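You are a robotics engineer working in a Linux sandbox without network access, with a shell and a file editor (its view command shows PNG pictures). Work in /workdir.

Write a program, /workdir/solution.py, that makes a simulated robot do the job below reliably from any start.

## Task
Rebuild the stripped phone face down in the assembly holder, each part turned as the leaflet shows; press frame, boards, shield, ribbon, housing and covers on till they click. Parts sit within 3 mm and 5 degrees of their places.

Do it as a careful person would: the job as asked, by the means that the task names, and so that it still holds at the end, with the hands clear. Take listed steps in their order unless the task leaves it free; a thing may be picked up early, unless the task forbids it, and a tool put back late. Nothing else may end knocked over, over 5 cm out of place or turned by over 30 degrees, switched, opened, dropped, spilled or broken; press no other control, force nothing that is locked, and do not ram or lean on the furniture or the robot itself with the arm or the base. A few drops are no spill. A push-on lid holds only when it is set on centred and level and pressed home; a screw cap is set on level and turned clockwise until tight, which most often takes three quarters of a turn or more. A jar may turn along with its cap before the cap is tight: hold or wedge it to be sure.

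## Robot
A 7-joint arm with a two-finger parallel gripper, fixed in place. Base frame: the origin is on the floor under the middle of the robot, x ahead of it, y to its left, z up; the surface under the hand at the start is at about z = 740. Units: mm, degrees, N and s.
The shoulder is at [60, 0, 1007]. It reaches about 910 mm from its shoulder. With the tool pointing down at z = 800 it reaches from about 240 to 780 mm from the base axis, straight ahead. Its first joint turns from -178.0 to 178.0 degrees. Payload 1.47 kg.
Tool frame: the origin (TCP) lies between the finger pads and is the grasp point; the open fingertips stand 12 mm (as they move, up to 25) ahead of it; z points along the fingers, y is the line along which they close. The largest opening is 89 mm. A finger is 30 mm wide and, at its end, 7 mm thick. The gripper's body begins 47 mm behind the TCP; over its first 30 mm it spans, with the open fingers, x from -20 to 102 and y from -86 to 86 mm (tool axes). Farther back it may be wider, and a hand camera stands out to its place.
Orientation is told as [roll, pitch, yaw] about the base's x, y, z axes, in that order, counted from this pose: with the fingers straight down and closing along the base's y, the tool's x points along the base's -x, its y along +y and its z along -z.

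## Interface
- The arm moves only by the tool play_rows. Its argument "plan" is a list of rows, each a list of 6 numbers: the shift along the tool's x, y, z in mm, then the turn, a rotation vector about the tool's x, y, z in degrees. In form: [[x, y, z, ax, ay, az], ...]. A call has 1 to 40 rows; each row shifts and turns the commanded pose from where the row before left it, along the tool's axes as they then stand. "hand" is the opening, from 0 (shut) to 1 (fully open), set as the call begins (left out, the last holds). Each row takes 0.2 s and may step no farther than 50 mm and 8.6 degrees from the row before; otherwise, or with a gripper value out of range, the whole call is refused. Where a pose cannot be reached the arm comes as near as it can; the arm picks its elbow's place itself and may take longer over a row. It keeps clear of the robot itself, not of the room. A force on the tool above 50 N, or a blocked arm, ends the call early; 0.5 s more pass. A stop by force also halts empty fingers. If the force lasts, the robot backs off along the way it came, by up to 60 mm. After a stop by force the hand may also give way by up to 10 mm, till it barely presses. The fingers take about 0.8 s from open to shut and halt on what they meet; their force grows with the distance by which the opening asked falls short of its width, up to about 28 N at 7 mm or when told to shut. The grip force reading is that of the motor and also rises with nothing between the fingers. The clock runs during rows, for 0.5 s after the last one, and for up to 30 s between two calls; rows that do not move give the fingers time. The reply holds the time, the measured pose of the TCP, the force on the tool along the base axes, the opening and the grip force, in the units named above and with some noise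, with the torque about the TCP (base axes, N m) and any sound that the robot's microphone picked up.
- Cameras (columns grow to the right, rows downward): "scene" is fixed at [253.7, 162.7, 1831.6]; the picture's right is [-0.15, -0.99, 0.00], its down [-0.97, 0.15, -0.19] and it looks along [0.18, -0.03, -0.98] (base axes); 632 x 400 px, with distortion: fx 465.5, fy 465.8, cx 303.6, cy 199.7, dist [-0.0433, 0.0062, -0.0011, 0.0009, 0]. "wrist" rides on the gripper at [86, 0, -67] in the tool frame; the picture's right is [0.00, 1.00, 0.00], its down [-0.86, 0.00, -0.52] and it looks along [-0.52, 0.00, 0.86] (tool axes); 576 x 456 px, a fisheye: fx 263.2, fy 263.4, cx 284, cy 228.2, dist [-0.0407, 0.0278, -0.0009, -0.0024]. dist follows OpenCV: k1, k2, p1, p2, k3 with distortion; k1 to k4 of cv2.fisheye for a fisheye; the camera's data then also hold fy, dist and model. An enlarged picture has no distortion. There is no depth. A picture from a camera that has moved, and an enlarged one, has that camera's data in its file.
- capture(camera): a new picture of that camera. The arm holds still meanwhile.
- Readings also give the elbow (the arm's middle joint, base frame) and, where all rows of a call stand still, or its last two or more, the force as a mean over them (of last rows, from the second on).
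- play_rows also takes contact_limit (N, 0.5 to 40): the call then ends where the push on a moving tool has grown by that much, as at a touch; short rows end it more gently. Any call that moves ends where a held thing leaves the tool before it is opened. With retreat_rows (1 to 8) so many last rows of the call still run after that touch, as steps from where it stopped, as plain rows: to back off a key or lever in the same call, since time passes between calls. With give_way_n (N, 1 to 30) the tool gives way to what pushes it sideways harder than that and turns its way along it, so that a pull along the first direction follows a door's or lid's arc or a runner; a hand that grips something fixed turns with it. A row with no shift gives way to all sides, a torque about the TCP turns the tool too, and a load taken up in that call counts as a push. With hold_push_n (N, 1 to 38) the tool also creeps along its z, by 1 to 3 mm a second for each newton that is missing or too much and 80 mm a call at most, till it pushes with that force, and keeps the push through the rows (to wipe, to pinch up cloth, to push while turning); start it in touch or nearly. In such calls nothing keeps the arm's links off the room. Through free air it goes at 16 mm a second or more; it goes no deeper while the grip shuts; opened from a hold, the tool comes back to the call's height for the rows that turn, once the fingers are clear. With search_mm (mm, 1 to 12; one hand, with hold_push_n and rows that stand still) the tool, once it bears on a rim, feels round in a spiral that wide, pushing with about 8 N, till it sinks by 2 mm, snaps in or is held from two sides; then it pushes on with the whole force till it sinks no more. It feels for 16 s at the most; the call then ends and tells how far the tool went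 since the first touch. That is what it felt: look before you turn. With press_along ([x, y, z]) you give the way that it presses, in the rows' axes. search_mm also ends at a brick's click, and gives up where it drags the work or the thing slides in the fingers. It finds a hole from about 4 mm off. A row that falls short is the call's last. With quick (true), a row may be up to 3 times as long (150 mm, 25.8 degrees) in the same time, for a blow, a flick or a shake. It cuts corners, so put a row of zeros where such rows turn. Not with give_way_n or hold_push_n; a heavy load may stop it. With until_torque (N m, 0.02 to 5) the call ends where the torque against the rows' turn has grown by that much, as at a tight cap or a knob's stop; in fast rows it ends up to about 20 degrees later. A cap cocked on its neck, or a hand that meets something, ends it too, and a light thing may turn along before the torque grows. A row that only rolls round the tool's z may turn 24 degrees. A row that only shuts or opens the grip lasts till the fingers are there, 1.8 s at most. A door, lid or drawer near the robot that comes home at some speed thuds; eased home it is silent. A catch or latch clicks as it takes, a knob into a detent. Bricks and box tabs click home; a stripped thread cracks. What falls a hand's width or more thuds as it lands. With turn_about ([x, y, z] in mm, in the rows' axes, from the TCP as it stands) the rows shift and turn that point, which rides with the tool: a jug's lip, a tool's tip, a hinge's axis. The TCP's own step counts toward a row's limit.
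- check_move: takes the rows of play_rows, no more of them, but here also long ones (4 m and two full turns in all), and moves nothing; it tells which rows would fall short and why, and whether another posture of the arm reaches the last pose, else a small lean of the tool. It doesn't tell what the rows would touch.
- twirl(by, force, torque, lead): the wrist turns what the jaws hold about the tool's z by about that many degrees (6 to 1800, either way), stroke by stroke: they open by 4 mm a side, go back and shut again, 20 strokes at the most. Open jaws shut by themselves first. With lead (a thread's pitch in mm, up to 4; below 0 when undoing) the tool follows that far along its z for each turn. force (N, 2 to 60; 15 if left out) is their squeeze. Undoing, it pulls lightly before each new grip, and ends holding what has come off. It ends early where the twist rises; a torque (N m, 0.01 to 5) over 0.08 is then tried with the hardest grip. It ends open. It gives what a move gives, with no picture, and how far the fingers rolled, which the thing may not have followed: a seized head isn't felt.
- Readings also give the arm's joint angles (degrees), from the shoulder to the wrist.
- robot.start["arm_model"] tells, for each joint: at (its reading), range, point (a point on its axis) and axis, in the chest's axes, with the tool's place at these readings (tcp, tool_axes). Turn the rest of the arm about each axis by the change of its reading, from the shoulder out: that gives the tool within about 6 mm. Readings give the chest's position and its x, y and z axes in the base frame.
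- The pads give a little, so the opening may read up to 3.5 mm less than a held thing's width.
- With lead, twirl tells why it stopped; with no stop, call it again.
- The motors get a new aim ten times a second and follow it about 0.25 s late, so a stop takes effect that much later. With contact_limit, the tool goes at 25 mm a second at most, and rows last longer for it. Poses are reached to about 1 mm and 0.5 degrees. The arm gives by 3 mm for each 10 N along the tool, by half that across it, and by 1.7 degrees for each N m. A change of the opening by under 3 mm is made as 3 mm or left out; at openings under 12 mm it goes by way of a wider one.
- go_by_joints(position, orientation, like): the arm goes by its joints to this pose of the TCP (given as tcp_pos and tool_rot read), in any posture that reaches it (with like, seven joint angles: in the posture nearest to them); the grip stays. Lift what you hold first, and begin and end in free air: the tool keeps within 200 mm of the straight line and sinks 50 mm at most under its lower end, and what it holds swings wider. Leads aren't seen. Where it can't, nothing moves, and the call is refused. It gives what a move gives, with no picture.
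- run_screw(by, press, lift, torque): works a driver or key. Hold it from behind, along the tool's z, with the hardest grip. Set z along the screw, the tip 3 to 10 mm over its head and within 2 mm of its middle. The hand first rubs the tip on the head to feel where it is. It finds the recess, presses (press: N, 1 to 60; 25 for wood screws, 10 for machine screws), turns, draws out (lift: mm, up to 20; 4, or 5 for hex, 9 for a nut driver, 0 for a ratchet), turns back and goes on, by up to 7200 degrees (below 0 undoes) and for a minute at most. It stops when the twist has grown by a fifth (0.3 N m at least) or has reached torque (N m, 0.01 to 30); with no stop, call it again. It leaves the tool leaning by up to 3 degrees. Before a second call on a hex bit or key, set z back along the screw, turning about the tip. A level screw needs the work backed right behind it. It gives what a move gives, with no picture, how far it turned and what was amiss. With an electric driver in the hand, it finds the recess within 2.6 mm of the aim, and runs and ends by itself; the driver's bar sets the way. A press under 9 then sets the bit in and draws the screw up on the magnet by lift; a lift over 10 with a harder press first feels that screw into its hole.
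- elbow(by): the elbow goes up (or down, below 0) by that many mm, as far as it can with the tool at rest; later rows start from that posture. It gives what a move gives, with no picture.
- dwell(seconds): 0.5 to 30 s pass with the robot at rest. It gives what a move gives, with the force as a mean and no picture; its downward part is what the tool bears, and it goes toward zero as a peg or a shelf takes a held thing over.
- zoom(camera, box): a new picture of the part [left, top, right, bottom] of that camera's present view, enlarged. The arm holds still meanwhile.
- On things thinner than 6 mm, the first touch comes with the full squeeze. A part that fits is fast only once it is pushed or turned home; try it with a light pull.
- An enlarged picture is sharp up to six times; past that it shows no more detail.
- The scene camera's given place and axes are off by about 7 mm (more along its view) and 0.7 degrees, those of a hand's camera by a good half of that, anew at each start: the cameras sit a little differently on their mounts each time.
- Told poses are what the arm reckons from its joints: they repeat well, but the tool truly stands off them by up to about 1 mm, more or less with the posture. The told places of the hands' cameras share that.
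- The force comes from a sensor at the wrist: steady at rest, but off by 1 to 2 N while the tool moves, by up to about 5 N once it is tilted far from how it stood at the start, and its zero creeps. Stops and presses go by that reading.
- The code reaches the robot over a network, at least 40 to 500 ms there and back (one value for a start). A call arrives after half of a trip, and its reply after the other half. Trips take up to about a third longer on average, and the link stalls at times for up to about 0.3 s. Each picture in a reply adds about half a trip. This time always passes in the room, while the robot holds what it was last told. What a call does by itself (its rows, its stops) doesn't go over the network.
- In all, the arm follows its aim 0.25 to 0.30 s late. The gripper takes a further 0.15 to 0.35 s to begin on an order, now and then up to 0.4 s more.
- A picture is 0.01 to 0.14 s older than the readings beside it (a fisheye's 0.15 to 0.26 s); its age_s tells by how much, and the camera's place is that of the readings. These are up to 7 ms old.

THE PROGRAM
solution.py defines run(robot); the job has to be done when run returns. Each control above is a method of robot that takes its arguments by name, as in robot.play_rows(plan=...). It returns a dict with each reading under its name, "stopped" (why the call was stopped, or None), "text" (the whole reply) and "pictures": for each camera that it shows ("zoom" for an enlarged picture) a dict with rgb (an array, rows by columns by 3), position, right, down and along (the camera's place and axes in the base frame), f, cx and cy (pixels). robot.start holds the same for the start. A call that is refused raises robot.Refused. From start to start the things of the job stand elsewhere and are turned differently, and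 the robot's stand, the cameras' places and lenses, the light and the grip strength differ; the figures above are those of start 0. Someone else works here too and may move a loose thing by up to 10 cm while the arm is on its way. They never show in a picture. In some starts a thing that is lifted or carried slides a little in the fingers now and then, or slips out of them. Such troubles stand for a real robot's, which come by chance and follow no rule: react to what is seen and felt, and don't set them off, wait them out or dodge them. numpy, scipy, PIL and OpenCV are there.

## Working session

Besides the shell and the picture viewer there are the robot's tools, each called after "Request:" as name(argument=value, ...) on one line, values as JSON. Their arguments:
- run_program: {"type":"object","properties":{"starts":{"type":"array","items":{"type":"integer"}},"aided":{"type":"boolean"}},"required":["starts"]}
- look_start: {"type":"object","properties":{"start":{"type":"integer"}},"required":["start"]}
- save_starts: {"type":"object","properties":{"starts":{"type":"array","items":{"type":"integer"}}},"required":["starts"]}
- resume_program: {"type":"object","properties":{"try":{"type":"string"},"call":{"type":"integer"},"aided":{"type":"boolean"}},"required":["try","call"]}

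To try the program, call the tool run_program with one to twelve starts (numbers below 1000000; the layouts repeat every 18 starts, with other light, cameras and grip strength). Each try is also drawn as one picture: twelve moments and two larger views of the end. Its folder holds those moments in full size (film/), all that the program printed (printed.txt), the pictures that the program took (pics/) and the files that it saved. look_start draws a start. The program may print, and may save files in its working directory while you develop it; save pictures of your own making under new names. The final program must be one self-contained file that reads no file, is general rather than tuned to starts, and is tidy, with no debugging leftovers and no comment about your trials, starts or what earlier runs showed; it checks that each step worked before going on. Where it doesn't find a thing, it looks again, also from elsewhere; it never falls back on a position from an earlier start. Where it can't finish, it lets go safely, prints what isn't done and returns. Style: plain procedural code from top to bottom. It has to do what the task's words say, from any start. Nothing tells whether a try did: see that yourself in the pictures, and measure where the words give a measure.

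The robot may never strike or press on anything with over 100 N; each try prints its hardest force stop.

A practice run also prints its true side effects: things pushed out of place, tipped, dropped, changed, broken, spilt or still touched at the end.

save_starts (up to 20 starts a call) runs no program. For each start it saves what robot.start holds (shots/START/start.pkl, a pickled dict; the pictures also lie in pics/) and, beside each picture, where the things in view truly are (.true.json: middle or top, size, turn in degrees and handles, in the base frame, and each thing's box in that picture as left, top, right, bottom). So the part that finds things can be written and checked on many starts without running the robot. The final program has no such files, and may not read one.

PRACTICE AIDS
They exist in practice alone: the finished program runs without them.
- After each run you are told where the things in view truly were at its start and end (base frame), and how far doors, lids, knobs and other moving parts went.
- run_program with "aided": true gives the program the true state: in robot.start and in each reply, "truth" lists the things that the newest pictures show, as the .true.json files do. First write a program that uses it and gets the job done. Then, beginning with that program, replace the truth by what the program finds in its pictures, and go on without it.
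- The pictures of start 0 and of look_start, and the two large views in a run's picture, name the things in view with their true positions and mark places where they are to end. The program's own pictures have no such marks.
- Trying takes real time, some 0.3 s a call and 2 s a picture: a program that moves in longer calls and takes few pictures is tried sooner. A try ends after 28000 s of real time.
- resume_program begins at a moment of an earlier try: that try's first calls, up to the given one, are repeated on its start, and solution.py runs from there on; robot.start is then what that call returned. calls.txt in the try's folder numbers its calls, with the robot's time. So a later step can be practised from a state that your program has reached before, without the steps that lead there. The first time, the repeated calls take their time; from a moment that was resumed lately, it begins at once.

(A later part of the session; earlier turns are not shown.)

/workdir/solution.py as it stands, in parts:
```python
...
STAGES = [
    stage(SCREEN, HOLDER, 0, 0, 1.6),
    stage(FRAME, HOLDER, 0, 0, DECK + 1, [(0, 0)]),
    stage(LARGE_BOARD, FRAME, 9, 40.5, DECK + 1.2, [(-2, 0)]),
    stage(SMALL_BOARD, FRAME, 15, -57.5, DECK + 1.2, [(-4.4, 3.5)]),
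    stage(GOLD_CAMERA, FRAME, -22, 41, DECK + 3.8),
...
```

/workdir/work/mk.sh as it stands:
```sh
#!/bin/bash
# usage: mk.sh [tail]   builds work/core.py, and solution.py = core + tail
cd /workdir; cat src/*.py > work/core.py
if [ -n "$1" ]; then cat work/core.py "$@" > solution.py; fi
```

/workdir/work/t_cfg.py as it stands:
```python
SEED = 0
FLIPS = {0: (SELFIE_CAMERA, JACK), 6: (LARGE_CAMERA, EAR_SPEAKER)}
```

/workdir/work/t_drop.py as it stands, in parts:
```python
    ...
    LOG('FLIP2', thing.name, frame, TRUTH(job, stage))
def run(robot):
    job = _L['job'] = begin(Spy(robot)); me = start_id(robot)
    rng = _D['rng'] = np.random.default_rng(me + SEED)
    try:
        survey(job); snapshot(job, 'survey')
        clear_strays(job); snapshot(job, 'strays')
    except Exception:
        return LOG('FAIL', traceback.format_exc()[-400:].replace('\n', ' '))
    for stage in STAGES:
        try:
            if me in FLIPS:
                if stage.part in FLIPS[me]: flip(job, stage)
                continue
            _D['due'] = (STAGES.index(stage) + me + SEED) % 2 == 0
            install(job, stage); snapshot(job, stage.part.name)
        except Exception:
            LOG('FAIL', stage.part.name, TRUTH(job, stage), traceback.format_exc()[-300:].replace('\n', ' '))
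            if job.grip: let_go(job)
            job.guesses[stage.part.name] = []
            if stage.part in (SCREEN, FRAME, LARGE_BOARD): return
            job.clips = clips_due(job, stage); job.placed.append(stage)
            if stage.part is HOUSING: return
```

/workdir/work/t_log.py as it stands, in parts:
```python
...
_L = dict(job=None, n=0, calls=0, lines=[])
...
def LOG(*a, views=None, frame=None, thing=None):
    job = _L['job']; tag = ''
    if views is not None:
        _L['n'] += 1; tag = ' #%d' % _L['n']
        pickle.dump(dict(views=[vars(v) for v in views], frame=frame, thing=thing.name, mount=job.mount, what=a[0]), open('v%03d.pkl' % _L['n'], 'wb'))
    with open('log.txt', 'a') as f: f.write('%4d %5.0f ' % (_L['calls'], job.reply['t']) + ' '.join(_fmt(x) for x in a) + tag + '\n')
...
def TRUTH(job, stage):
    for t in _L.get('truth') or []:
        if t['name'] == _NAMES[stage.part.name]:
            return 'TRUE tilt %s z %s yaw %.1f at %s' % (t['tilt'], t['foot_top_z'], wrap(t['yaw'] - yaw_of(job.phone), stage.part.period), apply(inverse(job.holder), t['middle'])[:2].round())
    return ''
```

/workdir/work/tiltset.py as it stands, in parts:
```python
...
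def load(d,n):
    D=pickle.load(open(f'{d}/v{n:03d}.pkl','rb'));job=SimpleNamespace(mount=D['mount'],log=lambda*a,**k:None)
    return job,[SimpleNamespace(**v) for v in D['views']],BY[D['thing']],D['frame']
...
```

```bash
cd /workdir; sed -n 1,340p src/f_handle.py
```

```text
# ---------------------------------------------------------------- getting about

def reachable(job, hand, opening=FULL_OPENING):
    _, radius, twist = polar(hand)
    wrist = polar(hand @ pose(z=190))[1]
    return min(radius, wrist) > 215 and wrist < 716 and abs(twist) < 150 and clear_of_leaflet(job, hand, opening)


def low_points(hand):
    """The points on the gripper's body, its camera and the wrist that wouldn't clear the holder's pins."""
    points = apply(hand, np.vstack([corners(np.arange(-88, 89, 22), (-21, 103), (47, 77)),
                                    corners((-40, 0, 40), [-40], np.arange(110, 260, 20))]))
    return points[points[:, 2] < TABLE + 34]


def travel(job, target, **options):
    """Goes to the target by way of a height that clears the holder's pins, and round the leaflet."""
    height = max(TABLE + 68, min(job.aim[2, 3], target[2, 3]))
    start, end = (at_height(frame, max(frame[2, 3], height)) for frame in (job.aim, target))
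    stops = [start, end]
    middle = (np.array(polar(start)) + polar(end)) / 2
    for inward in (40, 80, 120, 160):
        if all(clear_of_leaflet(job, frame) for a, b in zip(stops, stops[1:]) for frame in path(a, b, 20, 8)[1:-1]):
            break
        stops = [start, from_polar(middle[0], np.clip(middle[1] - inward, 260, 690), middle[2], height), end]
    stops = stops[int(start[2, 3] == job.aim[2, 3]):] + [target] * int(end[2, 3] != target[2, 3])
    if not move(job, *stops, rest=4, **options):
        return False
    drift = inverse(job.aim) @ job.hand
    job.aim = job.aim @ nudge(np.r_[0.6 * drift[:3, 3], 0.3 * turn_of(drift)])
    return True


def rise(job, by):
    return move(job, raised(job.aim, by), step=6, rest=0)


def settle(job, target, point, tolerance):
    """Brings a point that rides with the hand onto its place, to a tolerance in x, y, z and yaw.

    The arm halts up to half a millimetre off and skips smaller steps, so it goes out and back
    along each axis that is off, and comes down afresh, till the readings agree.
    """
    tilt = inverse(level(target)) @ target
    for attempt in range(24):
        error = np.r_[apply(target, point) - apply(job.hand, point), wrap(yaw_of(target) - yaw_of(job.hand))]
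        off = np.abs(error) > np.array(tolerance) * (1 + attempt / 20)
        if not off.any():
            break
        x, y, z, yaw = np.r_[job.aim[:3, 3], yaw_of(job.aim)] + off * error * np.where(np.abs(error) > 0.8, 1, 0.25)
        swing = 2.2 + attempt * 0.37 % 0.9
        dx, dy, _, turn = off * swing * (-1) ** attempt
        stops = [pose(x + dx, y + dy, z + swing, yaw + turn / 2), pose(x, y, z + swing, yaw), pose(x, y, z, yaw)]
        if not move(job, *[stop @ tilt for stop in stops], rest=0):
            return False
    job.log("settle", attempt, error)
    return True


def set_opening(job, opening):
    return move(job, rest=5, opening=opening)


# ---------------------------------------------------------------- room for the fingers

def seat_of(job, stage):
    return job.phone @ stage.seat


def loose_parts(job, name):
    """The other parts that are still to be fitted, with their likeliest poses."""
    return [(other.part, job.guesses[other.part.name][0]) for other in STAGES
            if other.part.name != name and other not in job.placed and job.guesses.get(other.part.name)]


def obstacles(job, stage):
    """The things, with their poses, that the fingers have to miss when they handle a part."""
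    fitted = [(other.part, seat_of(job, other)) for other in job.placed]
    return [(HOLDER, job.holder)] + fitted + job.pedestals + loose_parts(job, stage.part.name)


def heights(things, points):
    """The height of the tallest thing at each point."""
    tallest = np.full(len(points), TABLE)
    for thing, frame in things:
        if np.linalg.norm(points[:, :2] - frame[:2, 3], axis=1).min() < np.linalg.norm(thing.size[:2]) / 2:
            local, height = apply(inverse(level(frame)), points), np.full(len(points), -np.inf)
            for outline in thing.outlines + thing.studs:
                height[depth_inside(outline, local) > 0] = outline.z if outline.colour else -np.inf
            tallest = np.maximum(tallest, frame[2, 3] + height)
    return tallest


def footprint(tips, width, opening, length=32):
    """Points under the fingertips, as they move between width and opening."""
    across = np.arange(width / 2 - 0.2, opening / 2 + 8, 0.7)
    return apply(tips, corners(np.r_[-across, across], np.linspace(-length / 2, length / 2, 27), [0]))


def room_under(things, tips, width, opening, ground=TABLE):
    """How far the fingertips can sink from a pose before they, or the knuckles beside them, meet something."""
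    knuckles = footprint(tips @ pose(z=KNUCKLE_HEIGHT), width + 14, opening + 20, 26)
    points = np.vstack([footprint(tips, width, opening), knuckles])
    return (points[:, 2] - np.maximum(heights(things, points), ground)).min()


def release_opening(width):
    return max(width + 3.5, 12.2)


def stances(length):
    """Ways to stand the fingers along a part: their shift and lean, and what speaks against each.

    Leaning a little, their corner bites on a thin part. Leaning more, the hand reaches farther.
    """
    limit, edge = max(14, length // 2 - 18), length // 2 - 3
    return ([(shift, 0, 0.06 * abs(shift) + 0.6 * max(0, abs(shift) - limit + 6)) for shift in np.arange(-limit, limit + 1)]
            + [(12.5 + spot, 12, 12 + 0.15 * abs(spot)) for spot in np.arange(-edge, edge + 1, 2)]
            + [(13, lean, lean) for lean in (20, 35, 45)])


def grips(job, stage, seen):
    """The ways to take a part that was seen at this pose, the best first.

    Each has the fingertips' pose in the part's frame and the width between them, and tells whether
    the part can be set onto its seat in that grip. The squeeze rights a small part that is tilted.
    """
    thing, things, seat = stage.part, obstacles(job, stage), seat_of(job, stage)
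    frame = level(seen) if is_small(thing) else seen
    on_table = frame[2, 3] - thing.size[2] < TABLE + REST_HEIGHT - 1.5
    ground = TABLE if on_table else TABLE + REST_HEIGHT
    bare = table_map(job, at_height(level(frame), TABLE + REST_HEIGHT), 130, 1)[0] if on_table else np.ones((261, 261))
    options = []
    for turn in (0, 180, 90, 270):
        width, length = thing.size[:2][::1 if turn % 180 == 0 else -1]
        slope = abs((inverse(frame) @ seen @ pose(yaw=turn))[2, 1])
        for shift, lean, cost in stances(length) if width < 75 else ():
            tips = pose(yaw=turn) @ pose(0, shift - 15, pitch=lean) @ pose(0, 15)
            depth = min(stage.depth, room_under(things, frame @ tips, width, width + 7, ground) - 0.3)
            tips = raised(tips, -depth)
            hand = tips @ pose(z=lead(width))
            if (depth < (min(2.2, thing.size[2] - 1.5) if lean else 2.2) or len(low_points(frame @ hand))
                    or not reachable(job, frame @ hand, width + 7)):
                continue
            lift = 0.5 - room_under(things, seat @ tips, width, release_opening(width))
            direct = lean < 15 and lift < 8.5 and reachable(job, seat @ hand)
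            columns, rows, _ = (footprint(tips, width + 4, width + 7) + 130.5).astype(int).T
            failures = sum(np.abs(other - frame @ tips)[:2] @ [8, 8, 0, 1] @ [1, 1] < 8 for other in job.failed_grips)
            cost += ((max(lift, 0) if direct else 20) + 2 * (stage.depth - depth) + (0, 1, 2, 1)[turn // 90]
                     + 40 * slope + 60 * (1 - bare[rows, columns].mean()) + 30 * failures)
            options.append(SimpleNamespace(frame=frame, tips=tips, width=width, depth=depth, lean=lean, lift=lift,
                                           direct=direct, cost=cost))
    return sorted(options, key=lambda option: option.cost)


# ---------------------------------------------------------------- looking at a part

def look_at(job, thing, frame, margin):
    half = thing.size[:2] / 2 + margin
    return look(job, apply(frame, corners((-half[0], half[0]), (-half[1], half[1]), [0])))


def crossing(job, views, frames):
    """The point nearest to the lines of sight from the cameras through these poses."""
    normal, right = np.zeros((3, 3)), np.zeros(3)
    for view, frame in zip(views, frames):
        ray = frame[:3, 3] - camera_pose(job, view)[:3, 3]
        across = np.eye(3) - np.outer(ray, ray) / (ray @ ray)
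        normal, right = normal + across, right + across @ frame[:3, 3]
    return np.linalg.solve(normal + 1e-4 * np.eye(3), right + 1e-4 * frames[-1][:3, 3])


def view_from(job, thing, frame, margin, height, twists):
    """A picture of a thing from over it, at the first twist of the hand that will do, or None."""
    bearing, radius, _ = polar(frame)
    foot = from_polar(bearing, max(radius, 245), 0, max(frame[2, 3], TABLE + 16))
    foot = foot @ pose(pitch=np.clip((radius - 690) / 4, 0, 35))
    for higher in (0, 40, 80):
        for twist in twists:
            hand = foot @ pose(z=height + higher, yaw=twist)
            if reachable(job, hand) and travel(job, hand, opening=FULL_OPENING):
                return look_at(job, thing, frame, margin)
    return None


def upright(job, thing, frame):
    """Of the poses in which a part looks the same, the one that is turned most like the phone."""
    turn = yaw_of(frame) - yaw_of(job.phone)
    return frame @ pose(yaw=wrap(turn, thing.period) - turn)


def is_small(thing):
    return thing.size.max() < 20


def shows_marks(job, views, thing, frame):
    """Whether the marks on a part's top show, as they don't where it lies upside down."""
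    marks = thing.outlines[1:]
    return not marks or refine(job, views, marks, frame, (0.3, 0.3, 0.3, 0.2, 0.2, 0.5), 0.4)[1] > 0.42


def sight(job, thing, guess, reach, swing):
    """Measures a part near a guess, from two sides. Returns its pose, or None where it isn't there."""
    guess = upright(job, thing, guess)
    twist = np.clip(polar(guess)[2], -80, 80)
    side = -1 if twist > 0 else 1
    views, frames, best = [], [], 0.0
    for height, turns in ((65, (70, -70, 110)), (50, (0, -30, -60))):
        view = view_from(job, thing, guess, max(reach, 19), height, twist + side * np.array(turns))
        if view is None:
            return None
        score, guess = spot(job, view, thing, level(guess), reach, swing)
        job.log("spot", thing.name, score, guess)
        if score < 0.1:
            return None
        views.append(view)
        frames.append(guess)
        reach, swing, best = min(reach, 14), min(swing, 10), max(best, score)
    guess[:3, 3] = crossing(job, views, frames)
    frames = [spot(job, view, thing, guess, 1.8, 3)[1] for view in views]
    guess = frames[1]
    guess[:3, 3] = crossing(job, views, frames)
    frame, share = measure(job, views, thing, guess)
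    job.log("sight", thing.name, best, share, frame, views=views, frame=frame, thing=thing)
    within_other = any(covers(other, place, frame[:3, 3]) and frame[2, 3] - thing.size[2] < place[2, 3] - 2.5
                       for other, place in loose_parts(job, thing.name) if area(other) > 2 * area(thing))
    least_score, least_share = (0.33, 0.64) if is_small(thing) else (0.2, 0.5)
    if best < least_score or share < least_share or within_other or not shows_marks(job, views, thing, frame):
        return None
    job.views = views
    return upright(job, thing, frame)


def see_held(job, stage, held, spread):
    """Measures how a part sits in the hand, which may differ from held by spread (mm along y and z).

    Returns its pose in the hand's frame, or None.
    """
    thing = stage.part
    view = look_at(job, thing, job.hand @ held, 7)
    guess, eye = view.hand @ held, camera_pose(job, view)[:3, 3]
    ray = apply(inverse(view.hand), spot(job, view, thing, guess, 5, 2)[1][:3, 3]) - apply(inverse(view.hand), eye)
    fixed = 1 + np.argmin(spread)
    found = held.copy()
    found[:3, 3] = apply(inverse(view.hand), eye) + ray * (held[fixed, 3] - apply(inverse(view.hand), eye)[fixed]) / ray[fixed]
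    along = np.abs(held[:3, :3].T @ np.r_[1, spread])
    fits = [refine(job, [view], thing.outlines, view.hand @ start, (*along, 1.5, 1.5, 0.3)) for start in (held, found)]
    frame, share = max(fits, key=lambda fit: fit[1])
    job.log("held", thing.name, fits[0][1], fits[1][1], inverse(view.hand) @ frame, views=[view], frame=frame, thing=thing)
    return inverse(view.hand) @ frame if share > 0.5 else None


def find_phone(job, stage, views, place):
    """Where the phone lies in these pictures, by the thing on which a part (now at place) is aligned."""
    stack = [(HOLDER, pose(z=-PAD_HEIGHT))] + [(other.part, other.seat) for other in job.placed]
    first = [thing.name for thing, _ in stack].index(stage.on.name)
    views = [altered(view, free=view.free.copy()) for view in views]
    for thing, frame in [(thing, job.phone @ seat) for thing, seat in stack[first + 1:]] + [(stage.part, place)]:
        half = thing.size[:2] / 2 + 0.9
        for view in views:
            blot(job, view, frame, (-half[0], half[0]), (-half[1], half[1]), (-thing.size[2], 0.3))
    guess, spread = job.phone @ stack[first][1], (1, 1, 0.02, 0.02, 0.02, 0.3)
    fits = [refine(job, views, stage.on.outlines, guess @ pose(*start), spread)
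            for start in corners((0, -1.2, 1.2), (0, -1.2, 1.2), [0])]
    frame, share = max(fits, key=lambda fit: fit[1] - 0.02 * apart(fit[0], guess))
    job.log("base", stage.on.name, fits[0][1], share, inverse(guess) @ frame)
    return frame @ inverse(stack[first][1]) if share > 0.4 else job.phone


def inspect(job, stage, frame):
    """Measures a part near its seat anew, also with each of the last pictures lined up with the phone."""
    job.phone = find_phone(job, stage, job.views, frame)
    lined_up = [altered(view, told=job.phone @ inverse(find_phone(job, stage, [view], frame)) @ view.told)
                for view in job.views]
    plain, closer = (measure(job, views, stage.part, frame) for views in (job.views, lined_up))
    job.log("inspect", plain[1], inverse(seat_of(job, stage)) @ plain[0], closer[1], inverse(seat_of(job, stage)) @ closer[0])
    return upright(job, stage.part, (closer if closer[1] > plain[1] - 0.03 else plain)[0])


# ---------------------------------------------------------------- handling a part

def reach_down(job, hand, grip):
    """Lowers the open fingers round a part, for a thin one till they touch the ground. Returns whether they got there."""
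    tips = (hand @ pose(z=-lead(grip.width)))[2, 3]
    if not travel(job, raised(hand, max(8 + grip.depth, TABLE + 34 - tips)), opening=grip.width + 7):
        return False
    if grip.depth < 2.2:
        move(job, raised(hand, 6), step=6, rest=2, contact_limit=3.0)
        touch(job, raised(hand, -3), 3.0)
        job.log("PINCH", job.hand[2, 3] - hand[2, 3], grip.depth)
        return job.hand[2, 3] < hand[2, 3] + grip.depth + 2
    stop = touch(job, hand, 2.0, 3.0)
    short = 0.0 if stop is None else max(0.0, stop + 0.5 - hand[2, 3])
    if short: job.log("SHORT", short, grip.depth)
    if grip.depth - short < 2.0:
        return grip.lean > 0 and grip.depth - short > 0
    return settle(job, raised(hand, short), (0, 0, -lead(grip.width)), (0.7, 0.9, 0.25, 9))


def pick(job, stage, grip):
    """Takes a part by its sides. Returns its pose in the hand's frame, or None."""
    job.log("grip", grip.tips, grip.direct, grip.cost)
    frame = grip.frame
    hand = frame @ grip.tips @ pose(-job.midline, 0, lead(grip.width))
    if reach_down(job, hand, grip):
        set_opening(job, max(grip.width - 12, 0))
        job.log("gripped", job.opening, job.reply["finger_force"], job.reply["ft_force"])
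        held = inverse(at_height(hand, job.hand[2, 3])) @ frame if is_holding(job, grip) else None
        if held is not None and grip.direct:
            held = see_held(job, stage, held, (3, 0.05))
        if held is not None:
            job.grip = grip
            on_pedestal = abs(frame[2, 3] - stage.part.size[2] - TABLE - PEDESTAL_HEIGHT) < 1.5
            if is_small(stage.part) and on_pedestal and not lies_on_something(job, stage, frame):
                job.pedestals.append((stage.part, at_height(frame, TABLE + PEDESTAL_HEIGHT)))
            return held
        set_opening(job, grip.width + 7)
    job.log("NOPICK", job.reply["stopped"])
    job.failed_grips.append(frame @ grip.tips)
    rise(job, 15)
    return None


def is_holding(job, grip):
    return grip.width - 4.5 < job.opening < grip.width + 2.5


def let_go(job):
    set_opening(job, release_opening(job.grip.width))
    job.grip = None
    rise(job, 18)


def carry(job, stage, held, target):
    """Takes the held part to a pose of the hand. Where it slips out, notes where to look for it."""
    if move(job, raised(job.aim, 8), step=4, rest=0) and travel(job, target, step=35):
        return True
    job.guesses[stage.part.name] = [at_height(level(job.hand @ held), TABLE + 12)]
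```

```bash
cd /workdir; sed -n 341,680p src/f_handle.py; cat work/sm.py; cat work/t_ids.py | cut -c1-400
```

```text
    move(job, rest=5)
    job.log("LOST", stage.part.name, job.hand, job.opening)
    if is_holding(job, job.grip):
        raise Trouble(f"the arm was stopped while it carried the {stage.part.name}")
    job.grip = None
    return False


def hand_at_seat(job, stage, held):
    lean = pose(pitch=job.grip.lean)
    return level(seat_of(job, stage)) @ inverse(level(lean @ held)) @ lean


def place(job, stage, held):
    """Sets the held part onto its seat and lets go."""
    between_pins = stage.on is HOLDER
    if not carry(job, stage, held, raised(hand_at_seat(job, stage, held) @ pose(0, 0 if between_pins else -14), 24)):
        return
    seen = see_held(job, stage, held, (0.05, 3))
    if seen is not None:
        if abs(seen[2, 3] - held[2, 3]) > 0.5: job.log("SLID", stage.part.name, inverse(held) @ seen)
        held, job.midline = seen, seen[0, 3]
    view = look_at(job, stage.part, seat_of(job, stage), 30 if between_pins else 22)
    job.phone = find_phone(job, stage, [view], view.hand @ held)
    seat = level(seat_of(job, stage))
    deeper = held[2, 3] + lead(job.grip.width) - inverse(job.grip.tips)[2, 3]
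    lift = max(job.grip.lift + deeper, 1.5 if stage.press else 0.4)
    over = raised(hand_at_seat(job, stage, held), lift)
    entry = max(3, 15 - lift) if between_pins else 3
    slack = 0.3 if between_pins else 0.15
    if (move(job, raised(over, entry + 8), raised(over, entry), rest=0)
            and settle(job, raised(over, entry), held[:3, 3], (slack, slack, 0.3, 12 / stage.part.size[1]))):
        touch(job, raised(job.aim, -entry), 2.0, 2.0)
    job.log("down", bool(job.reply["stopped"]), inverse(seat) @ job.hand @ held, job.reply["ft_force"])
    let_go(job)
    job.guesses[stage.part.name] = [seat]


def free_spot(job, thing, hand):
    """A pose for a part on the bare table near the holder that the hand, placed like this to it, can reach."""
    half, scale = 560, 0.25
    plane = at_height(level(job.holder), TABLE)
    bare, _ = table_map(job, plane, half, scale)
    room = cv2.distanceTransform(np.pad(bare, 1).astype(np.uint8), cv2.DIST_L2, 5)[1:-1, 1:-1] / scale
    radius = np.linalg.norm(thing.size[:2]) / 2
    rows, columns = np.nonzero(room > radius + 9)
    x, y = columns / scale - half, rows / scale - half
    low = low_points(pose(z=TABLE + thing.size[2]) @ hand)

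    def body_is_clear(place):
        points = apply(place, low)
        cells = np.clip((apply(inverse(plane), points)[:, 1::-1] + half) * scale, 0, len(room) - 1).astype(int)
        return not any(table_margin(job, point) > 10 for point in points[room[tuple(cells.T)] < 4])

    for index in np.argsort(np.hypot(x, y) - 20 * np.minimum(room[rows, columns] - radius, 35)):
        place = plane @ pose(x[index], y[index], thing.size[2])
        if (280 < polar(place)[1] < 660 and all(apart(place, other) > 45 for _, other in loose_parts(job, thing.name))
                and all(reachable(job, place @ pose(z=20, yaw=turn)) for turn in (-70, 0, 70))):
            for turn in (0, 90, -90, 180):
                if reachable(job, place @ pose(yaw=turn) @ hand) and body_is_clear(place @ pose(yaw=turn)):
                    return place @ pose(yaw=turn)
    raise Trouble("there is no room on the table")


def set_aside(job, stage, held, lean=0.0):
    """Puts the held part down on the table. Let go with a lean, it tips onto its back."""
    hand = inverse(held) @ pose(0, -15, -lead(job.grip.width), pitch=lean) @ pose(0, 15, lead(job.grip.width))
    target = free_spot(job, stage.part, hand)
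    if carry(job, stage, held, raised(target @ inverse(held), 30)):
        move(job, raised(target @ hand, 30), raised(target @ hand, 8), step=10)
        touch(job, raised(target @ hand, -8))
        job.log("aside", stage.part.name, target, job.hand @ held)
        let_go(job)
        job.guesses[stage.part.name] = [target]


def shut_hand(job, tips):
    """A pose of the hand, either way round, that has its shut fingertips at this pose, or None."""
    hands = [tips @ pose(yaw=turn) @ pose(-job.midline, 0, lead(0)) for turn in (0, 180)]
    return next((hand for hand in hands if reachable(job, hand, 0)), None)


def lower_onto(job, tips):
    """Sets the shut fingertips onto what lies at this pose. Returns whether they met it."""
    hand = shut_hand(job, tips)
    if hand is None or not travel(job, raised(hand, max(8, TABLE + 34 - tips[2, 3])), opening=0):
        return False
    return touch(job, raised(hand, -7)) is not None


def lift_off(job):
    """Leaves a push upward, and takes up the commanded pose where the push has left it."""
    move(job, raised(job.aim, 30), step=6, rest=4)
    job.aim = job.hand.copy()


def drag(job, tips, start, end):
    """Drags a part from one pose to another, under the shut fingertips."""
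    if lower_onto(job, tips):
        job.log("touched", job.hand[2, 3] - lead(job.opening) - tips[2, 3])
        move(job, at_height(level(end), start[2, 3]) @ inverse(level(start)) @ job.aim,
             step=1.0, turn=2.0, rest=0, hold_push_n=3.0)
        job.log("dragged", job.hand[2, 3] - lead(job.opening) - tips[2, 3], job.reply["ft_force"])
    lift_off(job)


def drag_clear(job, stage, frame):
    """Drags a part out of a tight place, to where the fingers can take it."""
    things, options = obstacles(job, stage), []
    for distance in (16, 12, 8, 22):
        for heading in range(0, 360, 15):
            way = pose(*frame[:3, 3], yaw_of(job.holder) + heading)
            target = way @ pose(0, distance) @ inverse(way) @ frame
            fingers = heights(things, apply(way, corners(np.arange(-7.5, 8), np.arange(-2, distance + 29), [0])))
            knuckles = corners(np.arange(-18, 19), np.arange(26), [0])
            hindered = knuckles[heights(things, apply(way, knuckles)) > frame[2, 3] + KNUCKLE_HEIGHT, 1].max(initial=0)
            ground = heights(things, apply(way, corners([0], (0, distance + 3), [0])))
            if (fingers.max() < frame[2, 3] - 1 and np.ptp(ground) < 1 and shut_hand(job, way @ pose(0, 13)) is not None
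                    and any(grip.depth > min(4, stage.part.size[2] - 1) for grip in grips(job, stage, target))):
                options.append((hindered + 0.5 * abs(distance - 16), way, target))
                job.log("drag?", distance, heading, options[-1][0])
    if not options:
        raise Trouble(f"the {stage.part.name} lies where it can't be gripped")
    _, way, target = min(options, key=lambda option: option[0])
    drag(job, way @ pose(0, 13), frame, target)
    job.guesses[stage.part.name] = [target]


def clips_due(job, stage):
    return sum(bool(other.press) for other in job.placed + [stage])


def press(job, stage, frame):
    """Pushes a part home with the shut fingers, harder by steps till it snaps.

    The arm gives outward under a load, so the push is aimed a little toward the shoulder.
    """
    for x, y in stage.press:
        if job.clips < clips_due(job, stage) and lower_onto(job, level(frame) @ pose(x, y)):
            bearing = np.radians(polar(job.hand)[0])
            way = (job.aim @ HAND_TO_TOOL)[:3, :3].T @ [-0.32 * np.cos(bearing), -0.32 * np.sin(bearing), -0.95]
            for force in (14, 17, 21, 27, 38):
                move(job, rest=9, hold_push_n=force, press_along=way.tolist())
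                job.log("press", force, job.reply.get("heard"), inverse(seat_of(job, stage)) @ job.hand @ pose(z=-lead(0)), job.reply["ft_force"])
                if "snap" in (job.reply.get("heard") or ""):
                    break
            lift_off(job)


# ---------------------------------------------------------------- parts that are astray

def way_up(job, thing, frame, turn):
    """Of a block's two poses, the one in which the part's top faces along y, or None."""
    for way in (level(frame), level(frame) @ pose(yaw=180)):
        face = way @ pose(0, thing.size[2] / 2, -thing.size[1 - turn // 90] / 2, pitch=-90) @ pose(yaw=turn)
        view = view_from(job, thing, face, 6, 25, polar(way)[2] + np.array([0, 35, -35]))
        if view: job.log("face", spot(job, view, thing, face, 1.8, 3)[0], way, views=[view], frame=face, thing=thing)
        if view and spot(job, view, thing, face, 1.8, 3)[0] > 0.4:
            return way
    return None


def turn_up(job, stage):
    """Looks for a small part that lies on its side or upside down, and tips it a quarter turn onward."""
    thing = stage.part
    width, length, height = thing.size
    lies = [((width, height, length), 0), ((length, height, width), 90)][:1 if width == length else 2]
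    for size, turn in lies + [((max(width, length), min(width, length), height), None)]:
        block = part(thing.name, thing.outlines[0].colour, size, thing.outlines[0].radius if turn is None else 0.3, 180, [])
        for score, guess in candidates(job, block, TABLE + 3 + size[2], 2):
            job.log("side?", turn, score, guess)
            for _ in range(5 if score > 0.3 else 0):
                frame = sight(job, block, guess, 14, 25)
                if frame is not None and turn is not None:
                    frame = way_up(job, thing, frame, turn)
                if frame is None:
                    break
                job.guesses[thing.name] = [frame]
                if tip_over(job, altered(stage, part=block), frame, turn is None):
                    return
                guess = job.guesses[thing.name][0]


def tip_over(job, stage, frame, either_way):
    """Takes a block at the fingers' far corner and lets it go leaning, or else moves it into the open.

    Returns whether it was tipped.
    """
    options = grips(job, stage, frame)
    if not options:
        drag_clear(job, stage, frame)
        return False
    corner = [grip for grip in options if grip.lean == 0 and grip.depth > min(5, stage.part.size[2] - 1)
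              and grip.tips[1, 1] * grip.tips[1, 3] > 12.5 and (either_way or grip.tips[1, 1] > 0)]
    grip = corner[0] if corner else options[0]
    grip.direct = False
    held = pick(job, stage, grip)
    if held is not None:
        topples = np.degrees(np.arctan2(*stage.part.size[1:]))
        set_aside(job, stage, held, np.clip(topples + 10, 55, 74) if corner else 0.0)
    return held is not None and bool(corner)


def look_near(job, thing, last):
    """Looks for a part round the place where it was last seen."""
    plane = at_height(level(last), TABLE + 5 + thing.size[2])
    view = view_from(job, thing, plane, 125, 190, (0, 70, -70, 110, -110))
    if view is not None:
        hide_leaflet(job, [view])
        list_guesses(job, thing, search(job, [view], thing, plane, 125, 180, search_scale(thing), 3))


def check_guesses(job, thing):
    """The pose of a part at the first of its likely places that bears a close look, or None."""
    for guess in job.guesses[thing.name]:
        frame = sight(job, thing, guess, 22, 25)
        if frame is not None:
            job.guesses[thing.name] = [frame]
            return frame
    return None


def locate(job, stage):
    """Finds a part where it was last seen or near there, or else looks over the table anew."""
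    thing = stage.part
    for offset in (8, 24, 16, 0, None):
        last = job.guesses[thing.name][:1]
        frame = check_guesses(job, thing)
        if frame is None and last:
            look_near(job, thing, last[0])
            frame = check_guesses(job, thing)
        if frame is None and offset is not None:
            look_round(job, [thing], offset)
            frame = check_guesses(job, thing)
        if frame is not None:
            return frame
        job.guesses[thing.name] = []
        if is_small(thing) and offset is not None:
            turn_up(job, stage)
    raise Trouble(f"the {thing.name} wasn't found")


def lies_on_something(job, stage, frame):
    things = [(HOLDER, job.holder)] + loose_parts(job, stage.part.name)
    return any(covers(thing, place, frame[:3, 3], 3) for thing, place in things if area(thing) > area(stage.part))


def shift(job, stage, frame, to_seat):
    """Takes a part to its seat, or else to a spot on the table where it is easier to grip."""
    options = grips(job, stage, frame)
    if not options:
        return drag_clear(job, stage, level(frame))
    held = pick(job, stage, options[0])
    if held is not None and to_seat and options[0].direct:
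        place(job, stage, held)
    elif held is not None:
        set_aside(job, stage, held)


def clear_strays(job):
    """Takes small parts that lie on the holder or on other parts out of the way."""
    for stage in STAGES:
        name = stage.part.name
        if is_small(stage.part) and (job.scores[name] < 0.3 or lies_on_something(job, stage, job.guesses[name][0])):
            for _ in range(6):
                frame = locate(job, stage)
                job.log("stray", name, frame, inverse(job.holder) @ frame, lies_on_something(job, stage, frame))
                if not lies_on_something(job, stage, frame):
                    break
                shift(job, stage, frame, False)
            else:
                raise Trouble(f"the {name} couldn't be taken out of the way")


# ---------------------------------------------------------------- fitting a part

def skew(thing, frame):
    """How much higher a part's highest corner lies than its middle."""
    return np.abs(frame[2, :2]) @ thing.size[:2] / 2


def coax(job, stage, frame):
    """Slides a part that has just missed its seat onto it; one that is tilted, toward its low side."""
    seat, foot, things = seat_of(job, stage), frame @ pose(z=-stage.part.size[2]), obstacles(job, stage)
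    way = seat[:2, 3] - foot[:2, 3]
    if skew(stage.part, frame) > 0.6:
        way += 1.5 * frame[:2, 2] / np.linalg.norm(frame[:2, 2])
    way *= 1 + 0.6 / max(np.linalg.norm(way), 0.3)

    def cost(tips):
        room = min(room_under(things, at_height(place, seat[2, 3]), 0, 0) for place in (tips, pose(*way) @ tips))
        return max(0.5 - room, 0) + 0.05 * apart(tips, frame) + 50 * (shut_hand(job, tips) is None)

    tips = min((level(frame) @ pose(yaw=turn) @ pose(x, y)
                for turn in (0, 90) for x in (0, -4, 4) for y in range(-12, 13, 2)), key=cost)
    job.log("coax", way, inverse(level(frame)) @ tips, cost(tips))
    drag(job, tips, frame, pose(*(frame[:2, 3] + way), 0, yaw_of(seat)))


def install(job, stage):
    """Brings a part onto its seat and presses it home, with a look after each step."""
    name, presses = stage.part.name, 0
    job.failed_grips = []
    for attempt in range(10):
        frame = locate(job, stage)
        if apart(frame, seat_of(job, stage)) < 6:
            frame = inspect(job, stage, frame)
        off = inverse(seat_of(job, stage)) @ frame
        distance, turn, proud = np.hypot(*off[:2, 3]), abs(yaw_of(off)), off[2, 3]
        if distance < 6: job.log("placed", name, attempt, off, job.clips - clips_due(job, stage), TRUTH(job, stage))
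        in_line = distance < 1.2 and turn < 4 and skew(stage.part, off) < (1.6 if stage.press else 0.6)
        loose = stage.press and job.clips < clips_due(job, stage) and presses < 3
        if in_line and not loose and proud < (2.0 if stage.press else 1.2):
            break
        if in_line and loose and proud < 3:
            press(job, stage, frame)
            presses += 1
        elif distance < 5 and turn < 20 and not (attempt == 4 and grips(job, stage, frame)):
            coax(job, stage, frame)
        else:
            shift(job, stage, frame, True)
    else:
        raise Trouble(f"the {name} couldn't be seated")
    if job.clips < clips_due(job, stage):
        print(f"The {name} lies flush, but no click was heard.")
        job.log("NOTE no click")
    if stage.part is FRAME:
        job.phone = frame @ inverse(stage.seat)
    job.clips = clips_due(job, stage)
    job.placed.append(stage)
"""compact summary of runs: only what is out of the ordinary"""
import sys,glob,re
for d in sorted(sum((glob.glob('/workdir/runs/'+a+'*') if '_' not in a else glob.glob('/workdir/runs/'+a) for a in sys.argv[1:]),[])):
    L=[l for l in open(d+'/log.txt').read().split('\n') if l and not re.search(r"TEXT \['(stops so far[^']*|heard: snap)'(, 'heard: snap')?\]",l)]
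    snaps=[l for l in L if ' SNAP ' in l and 'survey' not in l and 'strays' not in l]
    print('==',d.split('/')[-1],len(snaps),'parts', L[-1][:11]);n=0
    for l in L:
        m=re.search(r' placed ([a-z ]+) (\d) \((\S+) (\S+) (\S+) \| (\S+) \| (\S+) (\S+)\)',l)
        if m:
            x,y,z,yaw,p,r=map(float,m.groups()[2:]);pr=m.group(1) in('frame','large board','small board','shield','ribbon','housing','back plate','lens cover')
            odd=max(abs(x),abs(y))>.9 or abs(yaw)>2.5 or max(abs(p),abs(r))>2 or z>(2.3 if pr else .9) or int(m.group(2))>1+pr
        else: odd=re.search(r'FAIL|LOST|SLID|NOPICK|SHORT|coax|touched|press 38 None|aside|stray |side\?|face |TEXT|NOTE|guesses.*[^)]\]',l) or ('guesses' in l and int(l.split()[1])>75)
        if odd:
            n+=1
            if n<=int(__import__('os').environ.get('N',22)): print(re.sub(r'stopped in row.*as much as was asked.*','touch',l)[:175 if 'FAIL' in l else 135] if 'FAIL' not in l else l[:16]+l[-110:])
_IDS = {(479.4, -45.9, 993.9): 0, (460.3, -50.6, 987.4): 1, (457.6, 69.6, 1042.0): 2, (443.7, 130.0, 1038.5): 3, (166.1, 455.2, 1069.4): 4, (416.9, 184.7, 1040.0): 5, (213.7, 350.4, 1059.3): 6, (446.2, -203.3, 1089.2): 7, (404.2, -224.9, 1083.4): 8, (139.9, 359.1, 1088.4): 9, (232.1, 469.1, 1087.6): 10, (231.7, 346.5, 1035.5): 11, (367.4, 135.9, 1091.6): 12, (475.9, 241.4, 993.7): 13, (444.4, 144.
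def start_id(robot):
    return min(_IDS.items(), key=lambda kv: np.abs(np.array(kv[0]) - robot.start['tcp_pos']).sum())[1]
```

```bash
cd /workdir; sed -i "s/t\['middle'\]/t['centre']/" work/t_log.py
python3 - <<'E'
import re
p='/workdir/work/t_drop.py'
s=open(p).read()
s=s.replace("def run(robot):\n    job = _L","def run(robot):\n    try: _run(robot)\n    except Exception: LOG('FAIL outer', traceback.format_exc()[-300:].replace('\\n', ' '))\ndef _run(robot):\n    job = _L")
open(p,'w').write(s)
p='/workdir/work/sm.py'
s=open(p).read()
s=s.replace("FAIL|LOST|","FAIL|DROPPED|LANDED|PINCH|FLIP|LOST|")
open(p,'w').write(s)
E
work/mk.sh work/t_log.py work/t_ids.py work/t_cfg.py work/t_drop.py; python3 -c "
import solution as s, json, glob, numpy as np
from types import SimpleNamespace as N
d=json.load(open(sorted(glob.glob('shots/0/pics/*.true.json'))[0]))
s._L['truth']=d['things']
job=N(phone=np.eye(4),holder=np.eye(4))
print(s.TRUTH(job,s.STAGES[0]))
print([t['name'] for t in d['things']])"; tail -30 work/t_drop.py | head -12
```

```text
TRUE tilt 0 z [753.0, 755.0] yaw -92.0 at [428. 358.]
['copper backed screen', 'large camera module', 'gold camera module', 'blue selfie camera', 'red ear speaker', 'round vibration motor', 'black loudspeaker', 'yellow headphone jack', 'white pouch battery', 'pocketed middle frame', 'large teal circuit board', 'small teal port board', 'silver shield can', 'orange ribbon link', 'black inner housing', 'steel blue back plate']
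        job.guesses[thing.name] = [frame]
        if tip_over(job, altered(stage, part=side), frame @ pose(yaw=180), False): break
    _D['after'] = True
    frame = locate(job, stage)
    LOG('FLIP2', thing.name, frame, TRUTH(job, stage))
def run(robot):
    try: _run(robot)
    except Exception: LOG('FAIL outer', traceback.format_exc()[-300:].replace('\n', ' '))
def _run(robot):
    job = _L['job'] = begin(Spy(robot)); me = start_id(robot)
    rng = _D['rng'] = np.random.default_rng(me + SEED)
    try:
```

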